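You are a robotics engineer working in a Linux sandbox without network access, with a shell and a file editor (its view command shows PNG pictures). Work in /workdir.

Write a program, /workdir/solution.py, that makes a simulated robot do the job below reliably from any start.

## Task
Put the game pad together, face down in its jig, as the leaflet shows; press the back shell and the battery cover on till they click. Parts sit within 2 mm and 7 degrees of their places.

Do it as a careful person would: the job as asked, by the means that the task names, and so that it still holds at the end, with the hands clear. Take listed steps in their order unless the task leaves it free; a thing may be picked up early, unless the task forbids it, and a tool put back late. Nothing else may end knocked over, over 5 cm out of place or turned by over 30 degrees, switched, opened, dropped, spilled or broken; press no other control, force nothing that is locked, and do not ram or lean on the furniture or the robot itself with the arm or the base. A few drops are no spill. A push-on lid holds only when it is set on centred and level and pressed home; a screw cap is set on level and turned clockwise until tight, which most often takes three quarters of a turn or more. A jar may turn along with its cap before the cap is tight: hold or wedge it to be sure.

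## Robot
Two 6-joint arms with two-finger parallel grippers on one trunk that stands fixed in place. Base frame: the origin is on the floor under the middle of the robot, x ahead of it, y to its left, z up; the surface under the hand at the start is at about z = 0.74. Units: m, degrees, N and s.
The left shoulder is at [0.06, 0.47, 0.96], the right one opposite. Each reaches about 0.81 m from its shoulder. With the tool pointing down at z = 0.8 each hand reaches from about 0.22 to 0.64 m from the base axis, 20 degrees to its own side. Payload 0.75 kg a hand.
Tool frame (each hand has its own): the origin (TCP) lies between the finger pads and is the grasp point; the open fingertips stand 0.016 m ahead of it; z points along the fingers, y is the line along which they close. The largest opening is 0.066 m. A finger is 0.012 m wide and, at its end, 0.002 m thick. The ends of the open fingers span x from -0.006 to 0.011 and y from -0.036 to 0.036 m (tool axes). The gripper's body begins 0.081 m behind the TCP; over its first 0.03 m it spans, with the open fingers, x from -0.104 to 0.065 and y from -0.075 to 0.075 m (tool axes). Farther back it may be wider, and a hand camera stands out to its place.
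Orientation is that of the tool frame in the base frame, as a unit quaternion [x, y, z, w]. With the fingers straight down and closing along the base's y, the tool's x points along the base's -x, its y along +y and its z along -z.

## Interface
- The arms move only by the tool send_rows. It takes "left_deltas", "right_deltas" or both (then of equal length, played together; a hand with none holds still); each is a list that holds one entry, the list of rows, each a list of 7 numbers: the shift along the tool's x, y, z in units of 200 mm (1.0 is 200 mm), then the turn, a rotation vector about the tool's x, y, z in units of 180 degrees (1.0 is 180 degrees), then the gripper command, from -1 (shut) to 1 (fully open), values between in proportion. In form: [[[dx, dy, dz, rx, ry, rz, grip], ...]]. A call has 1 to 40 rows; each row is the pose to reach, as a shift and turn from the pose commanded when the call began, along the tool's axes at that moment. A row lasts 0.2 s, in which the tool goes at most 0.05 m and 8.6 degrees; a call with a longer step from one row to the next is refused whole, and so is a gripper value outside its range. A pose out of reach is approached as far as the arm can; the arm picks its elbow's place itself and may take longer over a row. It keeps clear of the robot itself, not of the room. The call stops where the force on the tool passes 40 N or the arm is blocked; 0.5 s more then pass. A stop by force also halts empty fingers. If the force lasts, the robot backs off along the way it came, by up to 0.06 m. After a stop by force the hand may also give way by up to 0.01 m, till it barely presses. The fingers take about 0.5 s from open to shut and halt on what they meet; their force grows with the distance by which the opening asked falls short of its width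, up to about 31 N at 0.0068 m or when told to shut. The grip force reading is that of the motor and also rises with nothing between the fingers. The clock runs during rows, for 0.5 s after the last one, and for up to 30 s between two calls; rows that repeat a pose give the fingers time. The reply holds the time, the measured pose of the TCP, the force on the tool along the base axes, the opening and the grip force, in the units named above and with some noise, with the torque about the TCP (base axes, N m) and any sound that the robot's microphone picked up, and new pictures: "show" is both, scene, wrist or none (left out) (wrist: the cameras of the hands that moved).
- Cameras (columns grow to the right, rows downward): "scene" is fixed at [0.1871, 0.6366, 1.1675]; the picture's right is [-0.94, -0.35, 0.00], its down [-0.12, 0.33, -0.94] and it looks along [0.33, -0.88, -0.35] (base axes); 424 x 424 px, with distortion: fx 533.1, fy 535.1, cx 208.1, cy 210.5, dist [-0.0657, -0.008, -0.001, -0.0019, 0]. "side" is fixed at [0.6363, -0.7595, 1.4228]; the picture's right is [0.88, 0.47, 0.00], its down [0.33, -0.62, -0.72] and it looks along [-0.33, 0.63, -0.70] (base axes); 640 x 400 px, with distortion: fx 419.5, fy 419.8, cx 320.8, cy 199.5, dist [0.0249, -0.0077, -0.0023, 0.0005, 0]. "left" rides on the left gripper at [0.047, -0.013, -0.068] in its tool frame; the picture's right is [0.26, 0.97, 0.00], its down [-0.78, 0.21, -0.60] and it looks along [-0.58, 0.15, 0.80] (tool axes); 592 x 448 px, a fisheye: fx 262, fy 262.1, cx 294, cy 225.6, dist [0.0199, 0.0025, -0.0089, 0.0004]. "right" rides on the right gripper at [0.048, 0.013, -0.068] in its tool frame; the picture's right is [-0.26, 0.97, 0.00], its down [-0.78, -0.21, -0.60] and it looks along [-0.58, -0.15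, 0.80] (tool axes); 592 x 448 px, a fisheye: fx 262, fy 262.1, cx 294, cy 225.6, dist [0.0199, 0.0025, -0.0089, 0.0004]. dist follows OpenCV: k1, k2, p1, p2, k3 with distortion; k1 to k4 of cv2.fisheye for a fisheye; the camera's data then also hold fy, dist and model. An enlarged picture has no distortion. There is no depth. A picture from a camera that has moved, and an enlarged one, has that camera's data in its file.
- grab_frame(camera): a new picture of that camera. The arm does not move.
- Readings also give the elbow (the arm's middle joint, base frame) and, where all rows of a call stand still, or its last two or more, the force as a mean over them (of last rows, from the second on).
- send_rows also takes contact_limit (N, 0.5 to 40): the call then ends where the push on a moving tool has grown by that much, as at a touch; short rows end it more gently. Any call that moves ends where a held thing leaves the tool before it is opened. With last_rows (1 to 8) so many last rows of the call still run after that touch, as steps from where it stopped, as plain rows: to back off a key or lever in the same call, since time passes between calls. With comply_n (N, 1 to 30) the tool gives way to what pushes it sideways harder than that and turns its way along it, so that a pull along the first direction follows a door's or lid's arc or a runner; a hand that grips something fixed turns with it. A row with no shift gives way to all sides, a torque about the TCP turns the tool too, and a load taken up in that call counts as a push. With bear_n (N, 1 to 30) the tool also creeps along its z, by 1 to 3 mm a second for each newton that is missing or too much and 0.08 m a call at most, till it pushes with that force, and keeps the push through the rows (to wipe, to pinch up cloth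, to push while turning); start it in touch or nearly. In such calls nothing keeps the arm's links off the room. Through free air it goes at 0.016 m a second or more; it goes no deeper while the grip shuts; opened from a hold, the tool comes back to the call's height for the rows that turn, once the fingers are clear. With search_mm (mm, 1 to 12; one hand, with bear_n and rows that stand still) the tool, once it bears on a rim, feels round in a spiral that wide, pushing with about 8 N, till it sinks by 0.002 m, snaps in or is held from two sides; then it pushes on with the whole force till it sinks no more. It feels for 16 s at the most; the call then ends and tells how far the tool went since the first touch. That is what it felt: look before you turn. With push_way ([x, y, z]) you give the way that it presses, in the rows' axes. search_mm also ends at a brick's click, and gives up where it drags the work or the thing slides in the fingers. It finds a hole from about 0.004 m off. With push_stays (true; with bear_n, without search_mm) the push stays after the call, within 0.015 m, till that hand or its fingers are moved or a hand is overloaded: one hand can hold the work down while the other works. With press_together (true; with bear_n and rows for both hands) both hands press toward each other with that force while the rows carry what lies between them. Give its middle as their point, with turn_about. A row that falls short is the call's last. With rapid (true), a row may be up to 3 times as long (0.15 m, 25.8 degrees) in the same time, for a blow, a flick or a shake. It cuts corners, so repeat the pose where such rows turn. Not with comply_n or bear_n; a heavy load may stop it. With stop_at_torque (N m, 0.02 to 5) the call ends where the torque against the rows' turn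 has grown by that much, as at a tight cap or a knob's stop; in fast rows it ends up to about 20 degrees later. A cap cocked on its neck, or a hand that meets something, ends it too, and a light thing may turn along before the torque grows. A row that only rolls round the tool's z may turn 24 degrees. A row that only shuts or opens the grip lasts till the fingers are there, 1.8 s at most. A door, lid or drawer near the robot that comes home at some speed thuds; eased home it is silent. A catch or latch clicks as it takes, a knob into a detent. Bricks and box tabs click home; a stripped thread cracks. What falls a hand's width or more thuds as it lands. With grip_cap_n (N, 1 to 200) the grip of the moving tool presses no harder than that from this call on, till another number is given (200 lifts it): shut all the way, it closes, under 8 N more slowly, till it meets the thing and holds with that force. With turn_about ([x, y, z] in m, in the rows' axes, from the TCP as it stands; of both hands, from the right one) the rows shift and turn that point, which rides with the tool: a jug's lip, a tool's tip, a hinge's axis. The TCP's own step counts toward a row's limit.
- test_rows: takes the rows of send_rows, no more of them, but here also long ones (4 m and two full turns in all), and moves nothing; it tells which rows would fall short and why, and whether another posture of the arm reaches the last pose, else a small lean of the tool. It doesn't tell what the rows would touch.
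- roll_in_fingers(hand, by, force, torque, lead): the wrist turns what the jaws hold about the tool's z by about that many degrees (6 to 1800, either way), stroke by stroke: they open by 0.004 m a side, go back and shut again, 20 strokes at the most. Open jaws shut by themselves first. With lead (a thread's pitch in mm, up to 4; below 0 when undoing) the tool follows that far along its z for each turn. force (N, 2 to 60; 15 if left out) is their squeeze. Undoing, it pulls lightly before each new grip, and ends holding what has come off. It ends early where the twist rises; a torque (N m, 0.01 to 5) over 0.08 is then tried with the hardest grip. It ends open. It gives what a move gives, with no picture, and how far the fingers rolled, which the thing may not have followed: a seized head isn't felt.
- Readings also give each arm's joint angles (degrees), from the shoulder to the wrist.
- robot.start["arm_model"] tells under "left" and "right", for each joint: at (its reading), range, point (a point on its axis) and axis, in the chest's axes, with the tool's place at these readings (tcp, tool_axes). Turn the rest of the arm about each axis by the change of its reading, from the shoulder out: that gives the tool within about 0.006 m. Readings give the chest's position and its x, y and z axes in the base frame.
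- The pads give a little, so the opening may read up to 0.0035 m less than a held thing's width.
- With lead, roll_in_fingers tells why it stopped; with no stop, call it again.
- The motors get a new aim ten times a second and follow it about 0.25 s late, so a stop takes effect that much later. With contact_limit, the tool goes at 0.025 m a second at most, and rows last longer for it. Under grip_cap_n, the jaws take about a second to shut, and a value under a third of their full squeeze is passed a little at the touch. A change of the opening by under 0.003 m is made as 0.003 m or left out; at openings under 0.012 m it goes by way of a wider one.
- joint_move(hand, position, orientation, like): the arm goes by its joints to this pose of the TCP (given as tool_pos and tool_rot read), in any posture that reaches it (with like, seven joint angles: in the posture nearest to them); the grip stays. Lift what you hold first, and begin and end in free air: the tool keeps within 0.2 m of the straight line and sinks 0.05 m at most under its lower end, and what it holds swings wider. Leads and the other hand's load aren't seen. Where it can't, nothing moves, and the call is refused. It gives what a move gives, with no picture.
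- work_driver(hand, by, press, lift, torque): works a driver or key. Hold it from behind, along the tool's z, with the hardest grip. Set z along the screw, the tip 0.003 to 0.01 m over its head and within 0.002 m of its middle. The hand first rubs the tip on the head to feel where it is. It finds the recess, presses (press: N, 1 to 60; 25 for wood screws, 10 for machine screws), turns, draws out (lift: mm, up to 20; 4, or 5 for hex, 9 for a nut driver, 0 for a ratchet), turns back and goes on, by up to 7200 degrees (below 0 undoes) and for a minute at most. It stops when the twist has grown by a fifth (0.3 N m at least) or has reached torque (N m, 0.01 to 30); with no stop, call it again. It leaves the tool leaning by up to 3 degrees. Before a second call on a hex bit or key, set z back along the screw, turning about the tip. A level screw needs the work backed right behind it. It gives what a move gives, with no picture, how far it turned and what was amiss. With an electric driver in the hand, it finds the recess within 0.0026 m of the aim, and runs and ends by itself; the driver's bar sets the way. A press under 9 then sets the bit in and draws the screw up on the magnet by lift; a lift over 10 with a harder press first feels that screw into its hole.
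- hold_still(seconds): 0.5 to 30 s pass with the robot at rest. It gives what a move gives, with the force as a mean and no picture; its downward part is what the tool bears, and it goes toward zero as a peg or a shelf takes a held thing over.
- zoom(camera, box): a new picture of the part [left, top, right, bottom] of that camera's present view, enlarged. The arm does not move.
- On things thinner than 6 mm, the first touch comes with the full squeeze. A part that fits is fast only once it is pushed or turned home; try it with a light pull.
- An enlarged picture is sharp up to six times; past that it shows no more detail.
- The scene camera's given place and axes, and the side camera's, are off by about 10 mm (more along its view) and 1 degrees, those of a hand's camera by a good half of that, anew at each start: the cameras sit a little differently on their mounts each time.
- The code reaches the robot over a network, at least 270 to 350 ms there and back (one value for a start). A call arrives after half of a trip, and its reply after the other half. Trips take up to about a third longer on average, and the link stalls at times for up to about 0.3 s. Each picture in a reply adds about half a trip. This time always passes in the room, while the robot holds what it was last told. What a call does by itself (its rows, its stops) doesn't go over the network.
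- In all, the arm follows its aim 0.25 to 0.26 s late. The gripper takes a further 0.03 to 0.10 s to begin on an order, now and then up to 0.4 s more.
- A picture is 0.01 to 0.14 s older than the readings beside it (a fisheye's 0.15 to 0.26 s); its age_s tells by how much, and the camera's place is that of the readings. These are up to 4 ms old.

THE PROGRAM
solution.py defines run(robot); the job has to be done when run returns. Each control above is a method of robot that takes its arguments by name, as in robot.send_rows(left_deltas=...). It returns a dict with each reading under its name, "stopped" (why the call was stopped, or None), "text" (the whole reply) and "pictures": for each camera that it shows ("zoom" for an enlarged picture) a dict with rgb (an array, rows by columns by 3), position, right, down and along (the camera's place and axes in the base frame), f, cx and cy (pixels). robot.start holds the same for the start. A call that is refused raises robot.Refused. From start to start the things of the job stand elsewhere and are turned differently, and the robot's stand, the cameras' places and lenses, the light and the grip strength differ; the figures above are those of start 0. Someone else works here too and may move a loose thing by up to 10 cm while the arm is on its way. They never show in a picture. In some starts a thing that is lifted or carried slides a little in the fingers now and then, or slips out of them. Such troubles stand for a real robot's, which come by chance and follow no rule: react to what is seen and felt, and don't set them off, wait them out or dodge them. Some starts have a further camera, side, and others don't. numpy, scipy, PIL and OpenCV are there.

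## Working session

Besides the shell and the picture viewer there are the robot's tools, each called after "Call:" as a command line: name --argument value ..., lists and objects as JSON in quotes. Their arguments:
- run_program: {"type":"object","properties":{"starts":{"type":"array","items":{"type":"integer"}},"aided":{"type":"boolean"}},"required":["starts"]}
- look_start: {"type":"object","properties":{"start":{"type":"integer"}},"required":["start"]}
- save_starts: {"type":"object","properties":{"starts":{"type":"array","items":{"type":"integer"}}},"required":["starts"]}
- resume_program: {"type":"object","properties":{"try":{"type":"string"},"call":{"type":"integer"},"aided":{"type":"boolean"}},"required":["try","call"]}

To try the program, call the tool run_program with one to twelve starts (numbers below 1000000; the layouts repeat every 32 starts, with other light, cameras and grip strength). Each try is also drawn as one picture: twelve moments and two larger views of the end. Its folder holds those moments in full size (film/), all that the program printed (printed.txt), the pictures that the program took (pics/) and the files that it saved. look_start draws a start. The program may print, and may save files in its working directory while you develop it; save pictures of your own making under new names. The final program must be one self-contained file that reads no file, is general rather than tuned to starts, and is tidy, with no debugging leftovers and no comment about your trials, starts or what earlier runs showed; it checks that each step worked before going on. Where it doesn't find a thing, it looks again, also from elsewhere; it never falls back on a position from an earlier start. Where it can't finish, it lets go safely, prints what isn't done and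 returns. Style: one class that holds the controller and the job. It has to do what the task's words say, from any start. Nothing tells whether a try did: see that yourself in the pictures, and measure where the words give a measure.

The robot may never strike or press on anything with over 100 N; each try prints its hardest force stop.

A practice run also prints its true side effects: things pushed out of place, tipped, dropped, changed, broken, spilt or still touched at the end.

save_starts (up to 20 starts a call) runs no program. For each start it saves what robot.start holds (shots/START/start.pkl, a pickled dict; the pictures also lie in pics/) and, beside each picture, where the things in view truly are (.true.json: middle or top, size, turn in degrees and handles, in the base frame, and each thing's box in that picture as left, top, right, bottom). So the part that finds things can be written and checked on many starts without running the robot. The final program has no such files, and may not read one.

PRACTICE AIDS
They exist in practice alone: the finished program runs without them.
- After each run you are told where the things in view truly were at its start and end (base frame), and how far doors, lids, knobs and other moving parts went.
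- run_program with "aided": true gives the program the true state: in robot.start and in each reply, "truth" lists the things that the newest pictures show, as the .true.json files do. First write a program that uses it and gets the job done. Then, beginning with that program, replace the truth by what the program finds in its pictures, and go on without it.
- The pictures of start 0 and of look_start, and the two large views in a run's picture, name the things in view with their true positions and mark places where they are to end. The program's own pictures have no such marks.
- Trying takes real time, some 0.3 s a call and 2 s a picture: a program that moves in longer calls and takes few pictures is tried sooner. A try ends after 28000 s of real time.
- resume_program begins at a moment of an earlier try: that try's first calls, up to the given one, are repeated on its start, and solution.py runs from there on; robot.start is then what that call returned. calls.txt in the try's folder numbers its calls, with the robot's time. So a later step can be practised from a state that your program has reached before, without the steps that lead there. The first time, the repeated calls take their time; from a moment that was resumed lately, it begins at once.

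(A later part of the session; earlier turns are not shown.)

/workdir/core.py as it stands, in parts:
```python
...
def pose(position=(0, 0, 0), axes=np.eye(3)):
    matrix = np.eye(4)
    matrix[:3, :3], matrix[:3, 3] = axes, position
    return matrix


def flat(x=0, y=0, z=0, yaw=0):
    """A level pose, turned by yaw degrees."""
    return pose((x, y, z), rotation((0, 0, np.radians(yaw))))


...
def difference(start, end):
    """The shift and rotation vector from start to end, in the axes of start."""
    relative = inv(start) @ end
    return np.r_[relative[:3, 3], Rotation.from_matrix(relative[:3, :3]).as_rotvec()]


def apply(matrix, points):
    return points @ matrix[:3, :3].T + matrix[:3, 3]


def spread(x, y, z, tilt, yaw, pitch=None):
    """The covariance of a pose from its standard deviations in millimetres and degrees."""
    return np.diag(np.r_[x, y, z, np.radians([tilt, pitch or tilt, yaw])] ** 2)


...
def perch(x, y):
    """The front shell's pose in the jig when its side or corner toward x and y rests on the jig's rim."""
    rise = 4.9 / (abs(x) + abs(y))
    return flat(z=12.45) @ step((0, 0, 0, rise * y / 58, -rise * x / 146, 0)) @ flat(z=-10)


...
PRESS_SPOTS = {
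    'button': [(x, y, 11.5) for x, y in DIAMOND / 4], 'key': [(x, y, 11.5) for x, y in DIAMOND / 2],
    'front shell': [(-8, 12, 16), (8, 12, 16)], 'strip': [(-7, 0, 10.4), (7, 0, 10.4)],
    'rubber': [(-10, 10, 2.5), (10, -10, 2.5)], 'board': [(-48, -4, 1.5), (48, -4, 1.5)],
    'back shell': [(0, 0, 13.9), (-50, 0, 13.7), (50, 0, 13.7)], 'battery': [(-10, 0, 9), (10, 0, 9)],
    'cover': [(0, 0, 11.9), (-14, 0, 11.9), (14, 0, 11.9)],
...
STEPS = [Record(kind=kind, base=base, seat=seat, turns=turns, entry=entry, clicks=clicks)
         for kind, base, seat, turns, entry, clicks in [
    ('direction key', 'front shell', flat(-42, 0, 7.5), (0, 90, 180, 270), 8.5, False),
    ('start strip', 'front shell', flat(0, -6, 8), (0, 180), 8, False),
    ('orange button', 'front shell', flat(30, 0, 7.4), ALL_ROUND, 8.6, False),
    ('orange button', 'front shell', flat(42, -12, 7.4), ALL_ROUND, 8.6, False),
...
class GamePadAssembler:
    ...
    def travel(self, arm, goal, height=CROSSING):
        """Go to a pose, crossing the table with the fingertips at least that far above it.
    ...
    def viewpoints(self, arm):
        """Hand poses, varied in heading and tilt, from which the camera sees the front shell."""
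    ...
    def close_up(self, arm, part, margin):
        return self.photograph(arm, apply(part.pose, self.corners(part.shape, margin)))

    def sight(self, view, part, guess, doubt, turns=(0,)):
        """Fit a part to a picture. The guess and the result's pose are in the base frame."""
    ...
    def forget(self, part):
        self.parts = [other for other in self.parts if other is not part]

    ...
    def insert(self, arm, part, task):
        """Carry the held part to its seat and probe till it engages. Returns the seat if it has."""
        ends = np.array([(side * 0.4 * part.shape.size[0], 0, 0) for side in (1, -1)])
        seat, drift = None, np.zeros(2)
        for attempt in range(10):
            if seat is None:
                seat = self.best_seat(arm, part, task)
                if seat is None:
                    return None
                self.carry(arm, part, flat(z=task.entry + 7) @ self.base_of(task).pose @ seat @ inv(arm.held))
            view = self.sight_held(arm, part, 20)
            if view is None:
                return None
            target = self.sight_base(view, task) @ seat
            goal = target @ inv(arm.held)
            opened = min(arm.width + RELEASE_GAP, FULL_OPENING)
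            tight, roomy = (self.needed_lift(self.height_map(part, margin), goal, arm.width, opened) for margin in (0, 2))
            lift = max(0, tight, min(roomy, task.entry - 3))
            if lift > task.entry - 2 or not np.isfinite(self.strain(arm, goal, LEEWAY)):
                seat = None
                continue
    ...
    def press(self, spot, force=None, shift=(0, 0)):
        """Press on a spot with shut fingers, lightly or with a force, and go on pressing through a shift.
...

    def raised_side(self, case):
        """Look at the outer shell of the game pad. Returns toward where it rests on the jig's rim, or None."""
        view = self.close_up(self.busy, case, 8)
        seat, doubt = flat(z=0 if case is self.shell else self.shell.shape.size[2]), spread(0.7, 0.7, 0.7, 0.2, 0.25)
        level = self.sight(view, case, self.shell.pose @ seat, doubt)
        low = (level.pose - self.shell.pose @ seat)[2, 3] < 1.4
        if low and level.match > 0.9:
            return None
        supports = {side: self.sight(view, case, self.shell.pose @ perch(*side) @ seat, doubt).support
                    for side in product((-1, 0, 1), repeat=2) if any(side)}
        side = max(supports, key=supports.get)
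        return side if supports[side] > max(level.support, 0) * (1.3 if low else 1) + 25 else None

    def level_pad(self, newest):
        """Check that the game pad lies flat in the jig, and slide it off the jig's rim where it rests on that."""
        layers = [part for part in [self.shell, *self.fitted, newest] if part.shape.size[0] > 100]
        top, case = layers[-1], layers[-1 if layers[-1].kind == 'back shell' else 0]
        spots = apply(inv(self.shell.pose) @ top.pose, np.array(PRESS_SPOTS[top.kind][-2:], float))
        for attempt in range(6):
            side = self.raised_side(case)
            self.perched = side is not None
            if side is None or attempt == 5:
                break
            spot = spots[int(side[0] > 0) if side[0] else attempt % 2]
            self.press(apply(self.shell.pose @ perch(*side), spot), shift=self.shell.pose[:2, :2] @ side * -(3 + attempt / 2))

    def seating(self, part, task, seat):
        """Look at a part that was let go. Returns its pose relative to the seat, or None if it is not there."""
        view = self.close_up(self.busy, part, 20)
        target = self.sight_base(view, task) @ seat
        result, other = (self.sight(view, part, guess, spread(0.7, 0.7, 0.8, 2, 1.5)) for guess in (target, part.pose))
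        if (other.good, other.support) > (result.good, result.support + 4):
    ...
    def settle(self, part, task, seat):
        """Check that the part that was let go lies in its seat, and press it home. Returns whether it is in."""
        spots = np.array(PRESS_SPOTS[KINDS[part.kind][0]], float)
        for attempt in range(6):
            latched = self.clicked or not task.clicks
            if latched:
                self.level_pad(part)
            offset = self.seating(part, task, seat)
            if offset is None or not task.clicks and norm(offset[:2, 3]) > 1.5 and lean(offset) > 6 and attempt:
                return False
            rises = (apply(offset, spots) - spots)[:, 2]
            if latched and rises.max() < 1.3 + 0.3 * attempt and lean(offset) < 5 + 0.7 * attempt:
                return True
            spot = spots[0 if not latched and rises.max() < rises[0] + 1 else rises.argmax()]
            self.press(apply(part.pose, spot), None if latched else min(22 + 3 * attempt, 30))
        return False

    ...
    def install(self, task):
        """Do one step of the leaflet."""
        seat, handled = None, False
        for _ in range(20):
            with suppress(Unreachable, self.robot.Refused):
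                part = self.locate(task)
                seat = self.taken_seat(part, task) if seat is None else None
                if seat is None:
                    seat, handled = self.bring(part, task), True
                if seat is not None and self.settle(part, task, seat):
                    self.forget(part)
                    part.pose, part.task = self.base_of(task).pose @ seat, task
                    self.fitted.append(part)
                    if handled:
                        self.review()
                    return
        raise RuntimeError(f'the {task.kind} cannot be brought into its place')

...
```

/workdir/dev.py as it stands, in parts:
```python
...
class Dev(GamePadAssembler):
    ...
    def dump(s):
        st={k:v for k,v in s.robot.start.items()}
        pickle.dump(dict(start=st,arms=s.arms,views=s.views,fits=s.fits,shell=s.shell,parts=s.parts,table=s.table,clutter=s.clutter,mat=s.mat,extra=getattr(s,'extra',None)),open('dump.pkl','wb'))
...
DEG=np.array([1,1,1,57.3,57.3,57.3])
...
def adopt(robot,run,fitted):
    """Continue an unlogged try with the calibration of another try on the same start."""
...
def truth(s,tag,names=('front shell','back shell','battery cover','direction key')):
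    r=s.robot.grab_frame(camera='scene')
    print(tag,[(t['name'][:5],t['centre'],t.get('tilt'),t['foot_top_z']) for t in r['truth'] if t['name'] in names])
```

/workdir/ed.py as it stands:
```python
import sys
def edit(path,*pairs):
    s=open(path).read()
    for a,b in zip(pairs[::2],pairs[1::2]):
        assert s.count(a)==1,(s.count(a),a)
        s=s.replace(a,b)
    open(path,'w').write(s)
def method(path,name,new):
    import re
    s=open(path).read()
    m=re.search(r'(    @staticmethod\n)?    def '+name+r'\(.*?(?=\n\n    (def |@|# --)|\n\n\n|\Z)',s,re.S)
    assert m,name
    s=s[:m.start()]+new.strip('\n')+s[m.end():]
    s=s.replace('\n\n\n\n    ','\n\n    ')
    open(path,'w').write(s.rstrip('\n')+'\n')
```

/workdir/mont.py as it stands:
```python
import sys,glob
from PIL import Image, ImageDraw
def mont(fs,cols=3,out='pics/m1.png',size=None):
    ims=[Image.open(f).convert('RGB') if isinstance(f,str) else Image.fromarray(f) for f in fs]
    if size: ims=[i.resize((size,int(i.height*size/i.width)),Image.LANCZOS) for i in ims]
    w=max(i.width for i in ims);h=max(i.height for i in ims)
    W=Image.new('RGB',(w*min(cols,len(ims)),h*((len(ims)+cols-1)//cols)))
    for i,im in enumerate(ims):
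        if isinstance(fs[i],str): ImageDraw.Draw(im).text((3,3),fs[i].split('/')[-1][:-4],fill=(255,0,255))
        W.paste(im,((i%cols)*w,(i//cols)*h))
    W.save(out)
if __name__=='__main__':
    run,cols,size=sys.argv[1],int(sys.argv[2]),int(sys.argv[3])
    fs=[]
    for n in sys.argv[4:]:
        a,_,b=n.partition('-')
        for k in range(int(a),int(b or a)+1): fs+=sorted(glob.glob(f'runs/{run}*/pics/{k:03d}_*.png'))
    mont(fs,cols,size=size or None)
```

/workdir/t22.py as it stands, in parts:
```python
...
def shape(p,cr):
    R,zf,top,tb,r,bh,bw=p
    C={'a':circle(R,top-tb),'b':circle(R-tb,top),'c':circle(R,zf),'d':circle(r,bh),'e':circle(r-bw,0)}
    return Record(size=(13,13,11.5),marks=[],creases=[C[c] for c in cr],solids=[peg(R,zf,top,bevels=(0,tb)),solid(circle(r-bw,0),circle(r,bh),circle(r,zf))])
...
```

View /workdir/pics/m1.png

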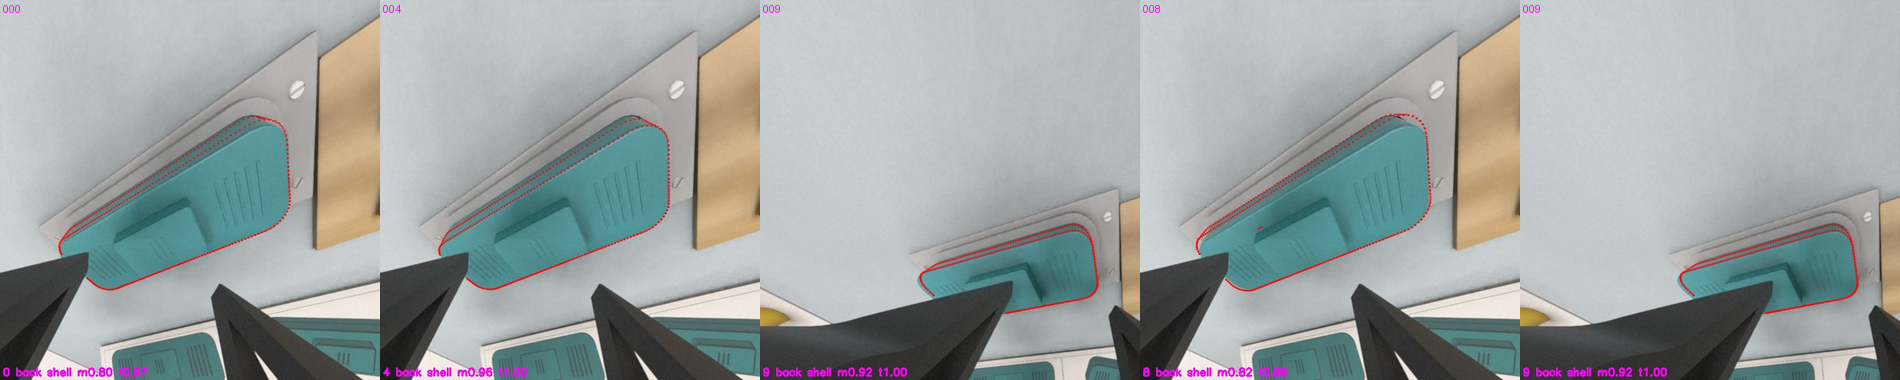

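```bash
cd /workdir && cat > e10.py <<'E'
from ed import edit, method
method('core.py','raised_side','''
    def raised_side(self, view, case):
        """Toward where the game pad's outer shell rests on the jig's rim in a picture, or None if it lies flat."""
        seat, doubt = flat(z=0 if case is self.shell else self.shell.shape.size[2]), spread(0.7, 0.7, 0.7, 0.2, 0.25)
        level = self.sight(view, case, self.shell.pose @ seat, doubt)
        low = (level.pose - self.shell.pose @ seat)[2, 3] < 1.4
        if low and level.match > 0.93:
            return None
        supports = {side: self.sight(view, case, self.shell.pose @ perch(*side) @ seat, doubt).support
                    for side in product((-1, 0, 1), repeat=2) if any(side)}
        side = max(supports, key=supports.get)
        return side if supports[side] > max(level.support, 0) * (1.3 if low else 1) + 25 else None
''')
method('core.py','level_pad','''
    def level_pad(self, newest):
        """Check that the game pad lies flat in the jig, and slide it off the jig's rim. Returns whether it had to."""
        layers = [part for part in [self.shell, *self.fitted, newest] if part.shape.size[0] > 100]
        top, case = layers[-1], layers[-1 if layers[-1].kind == 'back shell' else 0]
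        spots = apply(inv(self.shell.pose) @ top.pose, np.array(PRESS_SPOTS[top.kind][-2:], float))
        spots = spots[spots[:, 0].argsort()]
        for attempt in range(7):
            hands = self.viewpoints(self.busy)
            self.travel(self.busy, hands[attempt % len(hands)])
            side = self.raised_side(self.close_up(self.busy, case, 8), case)
            self.perched = side is not None
            if side is None or attempt == 6:
                return attempt > 0
            spot = spots[int(side[0] > 0) if side[0] else attempt % 2]
            away = -self.shell.pose[:2, :2] @ side
            self.press(apply(self.shell.pose @ perch(*side), spot), shift=away * (3.5 + attempt / 2))
''')
edit('core.py',
'''            latched = self.clicked or not task.clicks
            if latched:
                self.level_pad(part)
            offset = self.seating(part, task, seat)
''','''            offset = self.seating(part, task, seat)
''',
'''            if latched and rises''','''            latched = self.clicked or not task.clicks
            if latched and rises''',
'''                if seat is not None and self.settle(part, task, seat):
                    self.forget(part)
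''','''                if seat is None:
                    continue
                seated = self.settle(part, task, seat)
                if handled and (self.clicked or not task.clicks) and self.level_pad(part):
                    seat, handled = None, False
                elif seated:
                    self.forget(part)
''')
E
python e10.py && sed -n '/def install/,/def withdraw/p' core.py
```

```text
    def install(self, task):
        """Do one step of the leaflet."""
        seat, handled = None, False
        for _ in range(20):
            with suppress(Unreachable, self.robot.Refused):
                part = self.locate(task)
                seat = self.taken_seat(part, task) if seat is None else None
                if seat is None:
                    seat, handled = self.bring(part, task), True
                if seat is None:
                    continue
                seated = self.settle(part, task, seat)
                if handled and (self.clicked or not task.clicks) and self.level_pad(part):
                    seat, handled = None, False
                elif seated:
                    self.forget(part)
                    part.pose, part.task = self.base_of(task).pose @ seat, task
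                    self.fitted.append(part)
                    if handled:
                        self.review()
                    return
        raise RuntimeError(f'the {task.kind} cannot be brought into its place')

    def withdraw(self, arm):
```

```bash
cd /workdir && cat > e11.py <<'E'
from ed import edit, method
edit('core.py',
'''                if handled and (self.clicked or not task.clicks) and self.level_pad(part):
                    seat, handled = None, False
                elif seated:
''','''                if (self.clicked or not task.clicks) and self.level_pad(part):
                    seated = self.settle(part, task, seat)
                if seated:
''')
E
python e11.py; awk 'length>125' core.py; cat > solution.py <<'E'
import sys
sys.path.insert(0,'/workdir')
from dev import *
def run(robot):
    s=adopt(robot,'066_start30',12); s.parts=[]
    truth(s,'start')
    press=s.press
    def p(*a,**k): press(*a,**k); truth(s,'press',('back shell',))
    s.press=p
    cover=s.fitted.pop(); s.parts=[cover]; s.clicked=True
    print(s.level_pad(cover),s.perched, s.settle(cover,STEPS[11],STEPS[11].seat))
    s.dump()
E
```

```text
(no output)
```

Call:
resume_program --try "065_start30" --call 424 --aided true

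```text
start 30: the program ran to its end; ended at 1146 s after 69 calls; force stops 0; side effects: none; picture: runs/071_start30/film.png
truly, at the start (base frame, m): orange pad button middle [0.539, -0.005, 0.746], turned -174.0 degrees; cream pad button middle [0.565, 0.089, 0.746], turned 163.0 degrees; cream pad button middle [0.413, -0.018, 0.746], turned 121.0 degrees; orange pad button middle [0.283, -0.191, 0.746], turned -140.0 degrees; direction key middle [0.358, 0.272, 0.746], turned -11.0 degrees; start key strip middle [0.366, 0.322, 0.745], turned -31.0 degrees; contact rubber middle [0.473, 0.315, 0.756], turned -88.0 degrees; contact rubber middle [0.475, 0.239, 0.756], turned -88.0 degrees; pad circuit board middle [0.535, 0.279, 0.758], turned -88.0 degrees; battery pack middle [0.448, -0.142, 0.744], turned 1.0 degrees; back shell middle [0.334, 0.106, 0.749], turned -2.0 degrees; battery cover middle [0.356, 0.022, 0.746], turned 30.0 degrees; alcohol bottle middle [0.375, -0.282, 0.783], turned -80.0 degrees; swab tube middle [0.455, -0.281, 0.783], turned -85.0 degrees; polish bottle middle [0.3, -0.282, 0.776], turned -95.0 degrees; contact spray can middle [0.535, -0.28, 0.792], turned -105.0 degrees
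truly, at the end (base frame, m): back shell middle [0.476, 0.1, 0.771], turned -90.0 degrees; battery cover middle [0.477, 0.1, 0.781], turned 90.0 degrees; front shell middle [0.475, 0.1, 0.761], turned -90.0 degrees; polish bottle middle [0.3, -0.282, 0.776], turned -95.0 degrees; alcohol bottle middle [0.375, -0.282, 0.783], turned -80.0 degrees; ribbed rest middle [0.505, 0.278, 0.747], turned -88.0 degrees; swab tube middle [0.455, -0.281, 0.783], turned -85.0 degrees; leaflet middle [0.734, 0.1, 0.873], turned -90.0 degrees; contact spray can middle [0.535, -0.28, 0.792], turned -105.0 degrees; cleaning kit middle [0.425, -0.452, 0.753], turned -90.0 degrees
start [('back ', [0.476, 0.1, 0.771], 5, [0.759, 0.782]), ('batte', [0.477, 0.1, 0.781], 5, [0.774, 0.789]), ('front', [0.475, 0.1, 0.761], 5, [0.75, 0.773])]
press [('back ', [0.475, 0.1, 0.77], 2, [0.759, 0.782])]
press [('back ', [0.476, 0.1, 0.771], 5, [0.759, 0.782])]
press [('back ', [0.475, 0.1, 0.77], 2, [0.759, 0.782])]
press [('back ', [0.476, 0.1, 0.771], 6, [0.759, 0.783])]
press [('back ', [0.475, 0.1, 0.77], 2, [0.759, 0.782])]
press [('back ', [0.476, 0.1, 0.771], 4, [0.759, 0.782])]
press [('back ', [0.476, 0.1, 0.771], 4, [0.759, 0.782])]
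True True True
```

```bash
cd /workdir && cut -c1-160 runs/071_start30/log.txt | grep -v "  mv\|  cr"; python -c "
from mont import mont
import glob
fs=sorted(glob.glob('runs/071_start30/pics/*zoom.png'))
mont(fs,5,size=380)"
```

```text
 991.2 fit0 v0 back shell m0.65 t1.00 d [ 0.5  -0.13  0.91] [ 0.06 -0.17  0.07]
 991.2 fit1 v0 back shell m0.63 t0.94 d [ 0.28 -0.34  0.47] [-0.07 -0.09 -0.18]
 991.2 fit2 v0 back shell m0.49 t0.85 d [-0.07  0.41  1.23] [ 0.   -0.08  0.03]
 991.2 fit3 v0 back shell m0.50 t0.92 d [ 0.23 -0.18 -0.47] [-0.06  0.03 -0.19]
 991.2 fit4 v0 back shell m0.91 t1.00 d [ 0.61 -0.71 -0.1 ] [ 0.05 -0.21 -0.11]
 991.2 fit5 v0 back shell m0.80 t0.95 d [ 0.35 -1.5  -1.11] [ 0.02 -0.    0.08]
 991.2 fit6 v0 back shell m0.84 t1.00 d [ 0.73  0.02 -0.94] [-0.18  0.23 -0.45]
 991.2 fit7 v0 back shell m0.56 t0.91 d [ 0.94  0.38 -0.37] [-0.01  0.    0.12]
 991.2 fit8 v0 back shell m0.68 t0.98 d [ 0.58 -0.3  -1.66] [-0.04  0.33 -0.16]
 991.2 RAISED_SIDE (0, -1)
1002.5 PROBE 4 [ 0.39 -0.43  2.34] [ 0.26 -0.05 -0.08] 
1004.7 PROBE 4 [-0.16 -1.27  2.52] [-0.13 -0.97  0.14] 
1008.5 PRESS left slide
1012.4 fit9 v1 back shell m0.73 t1.00 d [0.39 1.02 1.62] [-0.12 -0.34  0.32]
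1012.4 fit10 v1 back shell m0.72 t1.00 d [ 0.55  0.24 -0.58] [ 0.21 -0.42  0.59]
1012.4 fit11 v1 back shell m0.60 t1.00 d [ 0.58  0.89 -0.47] [-0.04 -0.29  0.52]
1012.4 fit12 v1 back shell m0.59 t0.96 d [ 0.49 -0.03 -0.56] [ 0.04 -0.22  0.33]
1012.4 fit13 v1 back shell m0.69 t1.00 d [ 0.47 -0.24  0.05] [ 0.54 -0.33  0.32]
1012.4 fit14 v1 back shell m0.74 t0.92 d [0.14 0.08 0.19] [ 0.05 -0.28  0.65]
1012.4 fit15 v1 back shell m0.96 t1.00 d [ 0.31  0.19 -0.06] [ 0.36 -0.22  0.07]
1012.4 fit16 v1 back shell m0.91 t1.00 d [ 0.22  0.37 -0.19] [-0.02  0.12 -0.25]
1012.4 fit17 v1 back shell m0.78 t0.98 d [ 0.22  0.23 -0.13] [ 0.04 -0.15  0.24]
1012.4 RAISED_SIDE (1, -1)
1024.5 PROBE 4 [ 0.75 -0.42  3.81] [ 0.25 -0.46 -0.11] 
1026.9 PROBE 4 [ 0.06 -2.4   4.05] [-1.15 -0.61  0.24] 
1030.8 PRESS left slide
1035.4 fit18 v2 back shell m0.65 t1.00 d [0.26 0.29 1.14] [ 0.05 -0.22  0.08]
1035.4 fit19 v2 back shell m0.75 t1.00 d [ 0.48 -0.28  0.19] [-0.39 -0.75  0.33]
1035.4 fit20 v2 back shell m0.51 t0.84 d [0.21 0.12 0.79] [-0.02 -0.16 -0.1 ]
1035.4 fit21 v2 back shell m0.51 t0.94 d [ 0.4  -0.54 -0.2 ] [-0.09 -0.1  -0.06]
1035.4 fit22 v2 back shell m0.94 t1.00 d [ 0.48 -0.04  0.32] [ 0.02 -0.26  0.02]
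1035.4 fit23 v2 back shell m0.73 t0.97 d [ 0.36 -1.5  -1.3 ] [ 0.04 -0.1   0.1 ]
1035.4 fit24 v2 back shell m0.83 t1.00 d [ 0.52  0.19 -0.2 ] [-0.41  0.35 -0.32]
1035.4 fit25 v2 back shell m0.56 t0.89 d [ 0.51  0.58 -0.05] [-0.08  0.03  0.09]
1035.4 fit26 v2 back shell m0.65 t1.00 d [ 0.22 -0.37 -1.35] [-0.09  0.25 -0.21]
1035.4 RAISED_SIDE (0, -1)
1047.6 PROBE 4 [ 0.28 -0.19  1.5 ] [-0.09 -0.12 -0.12] 
1049.8 PROBE 4 [-0.94 -1.36  2.45] [-0.51 -0.98  0.26] 
1053.8 PRESS left slide
1059.0 fit27 v3 back shell m0.67 t1.00 d [ 0.37  1.04 -0.32] [-0.02  0.03  0.32]
1059.0 fit28 v3 back shell m0.57 t1.00 d [-0.24 -0.9  -1.11] [0.02 0.03 0.12]
1059.0 fit29 v3 back shell m0.53 t0.90 d [ 0.04 -0.27 -0.49] [-0.07  0.    0.09]
1059.0 fit30 v3 back shell m0.50 t0.85 d [-0.46  0.41  1.29] [ 0.02 -0.26  0.16]
1059.0 fit31 v3 back shell m0.53 t1.00 d [ 0.44 -0.88  0.28] [-0.09 -0.44  0.09]
1059.0 fit32 v3 back shell m0.50 t0.93 d [-0.23 -0.45  0.13] [ 0.   -0.04  0.09]
1059.0 fit33 v3 back shell m0.92 t1.00 d [-0.31 -1.18  0.25] [ 0.41 -0.55 -0.09]
1059.0 fit34 v3 back shell m0.84 t1.00 d [ 0.68 -0.17 -0.38] [-0.33  0.04 -0.13]
1059.0 fit35 v3 back shell m0.59 t0.86 d [-0.57  0.31  0.99] [ 0.17 -0.18  0.09]
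1059.0 RAISED_SIDE (1, -1)
1071.6 PROBE 4 [ 1.66 -0.27  2.96] [-0.24 -0.14 -0.06] 
1074.1 PROBE 4 [-0.95 -2.66  4.07] [-1.79 -0.07  0.43] 
1078.0 PRESS left slide
1082.3 fit36 v4 back shell m0.80 t0.98 d [-0.3   0.35  2.56] [-0.    0.21 -0.09]
1082.3 fit37 v4 back shell m0.87 t0.98 d [-0.78 -0.56  1.2 ] [ 0.02 -0.08  0.04]
1082.3 fit38 v4 back shell m0.78 t1.00 d [-0.11  0.36  0.14] [-0.04 -0.24  0.13]
1082.3 fit39 v4 back shell m0.79 t0.97 d [-0.65  1.11 -0.5 ] [-0.07 -0.02 -0.01]
1082.3 fit40 v4 back shell m0.94 t0.98 d [-0.2  -0.54  0.14] [-0.08  0.06 -0.23]
1082.3 fit41 v4 back shell m0.79 t0.98 d [-0.33  1.82 -0.82] [-0.06  0.1  -0.15]
1082.3 fit42 v4 back shell m0.85 t0.98 d [ 0.15  0.52 -1.2 ] [-0.02  0.09 -0.44]
1082.3 fit43 v4 back shell m0.68 t0.91 d [-0.98  0.28  0.19] [-0.01  0.14 -0.05]
1082.3 fit44 v4 back shell m0.74 t0.97 d [-0.29  1.07 -0.02] [-0.06  0.22 -0.21]
1082.3 RAISED_SIDE (0, -1)
1094.8 PROBE 4 [0.62 0.28 1.59] [ 0.38  0.55 -0.15] 
1097.0 PROBE 4 [-0.42 -1.1   2.77] [-0.16 -0.68  0.09] 
1100.9 PRESS left slide
1104.0 fit45 v5 back shell m0.92 t1.00 d [0.28 0.32 1.97] [-0.01 -0.31  0.19]
1104.0 fit46 v5 back shell m0.89 t1.00 d [ 0.3  -0.42  0.49] [-0.02 -0.42  0.46]
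1104.0 fit47 v5 back shell m0.72 t1.00 d [0.27 0.   0.93] [-0.04 -0.33  0.46]
1104.0 fit48 v5 back shell m0.74 t1.00 d [0.36 0.05 0.51] [ 0.   -0.18  0.76]
1104.0 fit49 v5 back shell m0.90 t1.00 d [ 0.38 -0.87  0.64] [ 0.08 -0.21  0.36]
1104.0 fit50 v5 back shell m0.67 t0.94 d [0.36 0.09 0.78] [0.04 0.02 0.22]
1104.0 fit51 v5 back shell m0.96 t1.00 d [ 0.28 -0.21 -0.07] [ 0.07 -0.05 -0.02]
1104.0 fit52 v5 back shell m0.93 t1.00 d [ 0.22  0.37 -0.58] [ 0.02  0.14 -0.25]
1104.0 fit53 v5 back shell m0.79 t1.00 d [ 0.25  0.58 -0.41] [-0.07  0.02  0.13]
1104.0 RAISED_SIDE (1, -1)
1117.4 PROBE 4 [ 1.26 -1.35  3.73] [-0.29 -0.31  0.16] 
1120.3 PROBE 4 [-0.2  -2.37  4.39] [-2.61 -0.19  0.55] 
1124.1 PRESS left slide
1127.5 fit54 v6 back shell m0.71 t1.00 d [ 0.25 -0.06  1.09] [-0.02 -0.34  0.18]
1127.5 fit55 v6 back shell m0.65 t0.94 d [ 0.1  -0.41  0.84] [-0.09 -0.24  0.16]
1127.5 fit56 v6 back shell m0.54 t0.86 d [-0.27 -0.08  1.01] [ 0.04 -0.18  0.08]
1127.5 fit57 v6 back shell m0.55 t0.88 d [ 0.  -0.  -0.1] [-0.04  0.02 -0.13]
1127.5 fit58 v6 back shell m0.92 t1.00 d [ 0.32 -1.1   0.14] [ 0.34 -0.32  0.13]
1127.5 fit59 v6 back shell m0.78 t0.95 d [ 0.15 -1.56 -0.97] [ 0.  -0.1  0.1]
1127.5 fit60 v6 back shell m0.89 t1.00 d [ 0.52  0.3  -0.72] [-0.39  0.03 -0.18]
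1127.5 fit61 v6 back shell m0.61 t1.00 d [ 0.62  0.52 -0.82] [-0.17  0.15 -0.08]
1127.5 fit62 v6 back shell m0.71 t1.00 d [ 0.34  0.12 -1.71] [-0.17  0.12 -0.04]
1127.5 RAISED_SIDE (0, -1)
1127.5 fit63 v7 back shell m0.74 t1.00 d [1.18 0.07 0.89] [-0.09 -0.34  0.24]
1127.5 fit64 v7 cover m0.96 t1.00 d [-0.99  1.03  1.35] [-4.12 -0.37 -0.37]
1127.5 fit65 v7 cover m0.82 t1.00 d [0.08 1.06 2.13] [-3.16 -0.5   0.14]
1127.5 SEATING True [-0.99  1.03  1.35 -4.12 -0.37 -0.37]
1140.8 PROBE 4 [ 1.54 -0.23  3.48] [-0.05 -0.53 -0.07] 
1144.7 PRESS left None
1144.7 fit66 v8 back shell m0.80 t0.97 d [ 0.76 -0.55  1.81] [ 0.19 -0.1   0.17]
1144.7 fit67 v8 cover m0.91 t1.00 d [-0.25  1.75  0.29] [-3.75 -0.05 -0.18]
1144.7 fit68 v8 cover m0.91 t1.00 d [ 0.37  0.11 -0.26] [0.63 0.6  0.19]
1144.7 SEATING True [-0.25  1.75  0.29 -3.75 -0.05 -0.18]
```

View /workdir/pics/m1.png

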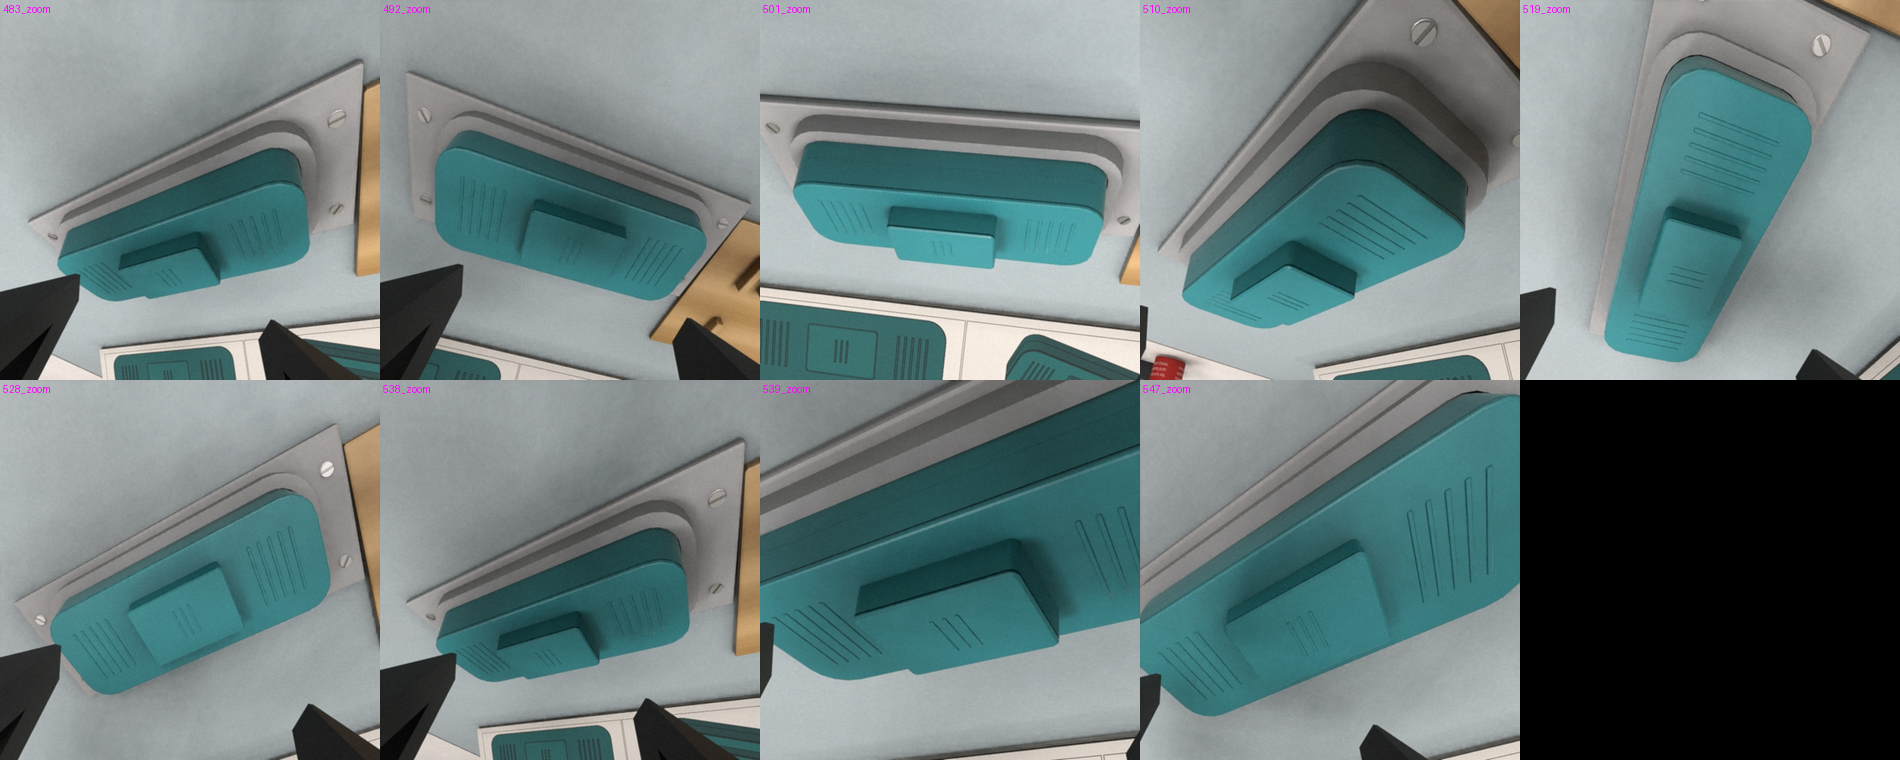

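```bash
cd /workdir && cat > solution.py <<'E'
import sys
sys.path.insert(0,'/workdir')
from dev import *
def run(robot):
    s=adopt(robot,'066_start30',12); s.parts=[]
    back=s.fitted[9]
    def look(tag):
        truth(s,tag,('back shell',))
        s.travel(s.busy,s.viewpoints(s.busy)[1]); v=s.close_up(s.busy,back,8)
        R=[s.sight(v,back,s.shell.pose@P@flat(z=19),spread(0.8,0.8,0.8,0.8,0.4,pitch=0.4)) for P in [np.eye(4),perch(1,0),perch(1,-1),perch(0,-1)]]
        r=max(R,key=lambda r:r.support); print('    ',difference(s.shell.pose@flat(z=10),r.pose@flat(z=-9))*DEG,round(r.match,2))
    def go(tag,x,y,z,force,shift):
        s.press(apply(s.shell.pose,np.array([x,y,32.7+z])),force,s.shell.pose[:2,:2]@shift); look(tag)
    look('start')
    go('light along -x',50,0,2.5,None,(-5,0))
    go('light corner along -x',58,-16,4,None,(-5,0))
    go('firm corner',58,-16,4,28,(0,0))
    go('firm corner slide',58,-16,4,20,(-15,12))
    s.dump()
E
```

```text
(no output)
```

Call:
resume_program --try "065_start30" --call 424 --aided true

```text
start 30: the program ran to its end; ended at 1087 s after 43 calls; force stops 0; side effects: none; picture: runs/072_start30/film.png
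truly, at the start (base frame, m): orange pad button middle [0.539, -0.005, 0.746], turned -174.0 degrees; cream pad button middle [0.565, 0.089, 0.746], turned 163.0 degrees; cream pad button middle [0.413, -0.018, 0.746], turned 121.0 degrees; orange pad button middle [0.283, -0.191, 0.746], turned -140.0 degrees; direction key middle [0.358, 0.272, 0.746], turned -11.0 degrees; start key strip middle [0.366, 0.322, 0.745], turned -31.0 degrees; contact rubber middle [0.473, 0.315, 0.756], turned -88.0 degrees; contact rubber middle [0.475, 0.239, 0.756], turned -88.0 degrees; pad circuit board middle [0.535, 0.279, 0.758], turned -88.0 degrees; battery pack middle [0.448, -0.142, 0.744], turned 1.0 degrees; back shell middle [0.334, 0.106, 0.749], turned -2.0 degrees; battery cover middle [0.356, 0.022, 0.746], turned 30.0 degrees; alcohol bottle middle [0.375, -0.282, 0.783], turned -80.0 degrees; swab tube middle [0.455, -0.281, 0.783], turned -85.0 degrees; polish bottle middle [0.3, -0.282, 0.776], turned -95.0 degrees; contact spray can middle [0.535, -0.28, 0.792], turned -105.0 degrees
truly, at the end (base frame, m): back shell middle [0.475, 0.1, 0.771], turned -90.0 degrees; battery cover middle [0.475, 0.099, 0.782], turned 90.0 degrees; front shell middle [0.475, 0.1, 0.762], turned -90.0 degrees; polish bottle middle [0.3, -0.282, 0.776], turned -95.0 degrees; alcohol bottle middle [0.375, -0.282, 0.783], turned -80.0 degrees; swab tube middle [0.455, -0.281, 0.783], turned -85.0 degrees; ribbed rest middle [0.505, 0.278, 0.747], turned -88.0 degrees; contact spray can middle [0.535, -0.28, 0.792], turned -105.0 degrees; cleaning kit middle [0.425, -0.452, 0.753], turned -90.0 degrees; leaflet middle [0.734, 0.1, 0.873], turned -90.0 degrees
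start [('back ', [0.476, 0.1, 0.771], 5, [0.759, 0.782])]
     [ 0.3   0.29  2.06 -4.41 -0.23 -0.12] 0.97
light along -x [('back ', [0.476, 0.1, 0.771], 6, [0.759, 0.783])]
     [ 0.03 -0.25  2.17 -5.46  0.23 -0.44] 0.96
light corner along -x [('back ', [0.476, 0.1, 0.771], 6, [0.759, 0.783])]
     [-0.36 -0.59  2.22 -5.48  0.32 -0.45] 0.98
firm corner [('back ', [0.476, 0.1, 0.771], 6, [0.759, 0.783])]
     [ 0.53 -0.43  2.31 -5.42 -0.29  0.45] 0.96
firm corner slide [('back ', [0.475, 0.1, 0.771], 2, [0.759, 0.782])]
     [-0.86  0.3   2.3   0.14  1.17 -0.19] 0.96
```

```bash
cd /workdir && python -c "
from PIL import Image
import numpy as np,glob
def g(f,box,k=2):
    im=Image.open(f).convert('RGB').crop(box); a=(255*(np.array(im)/255.)**0.7).astype('uint8'); return Image.fromarray(a).resize((900,int(900*im.height/im.width)),Image.LANCZOS)
fs=sorted(glob.glob('runs/072_start30/pics/*zoom.png'))
A=g('runs/068_start30/pics/489_zoom.png',(40,200,340,440)); B=g('runs/068_start30/pics/489_zoom.png',(340,60,600,268)); C=g(fs[-1],(0,100,600,500)); D=g(fs[-2],(0,100,600,500))
W=Image.new('RGB',(1800,1320)); W.paste(A,(0,0)); W.paste(B,(900,0)); W.paste(C,(0,720)); W.paste(D,(900,720)); W.save('pics/m1.png')"
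```

```text
(no output)
```

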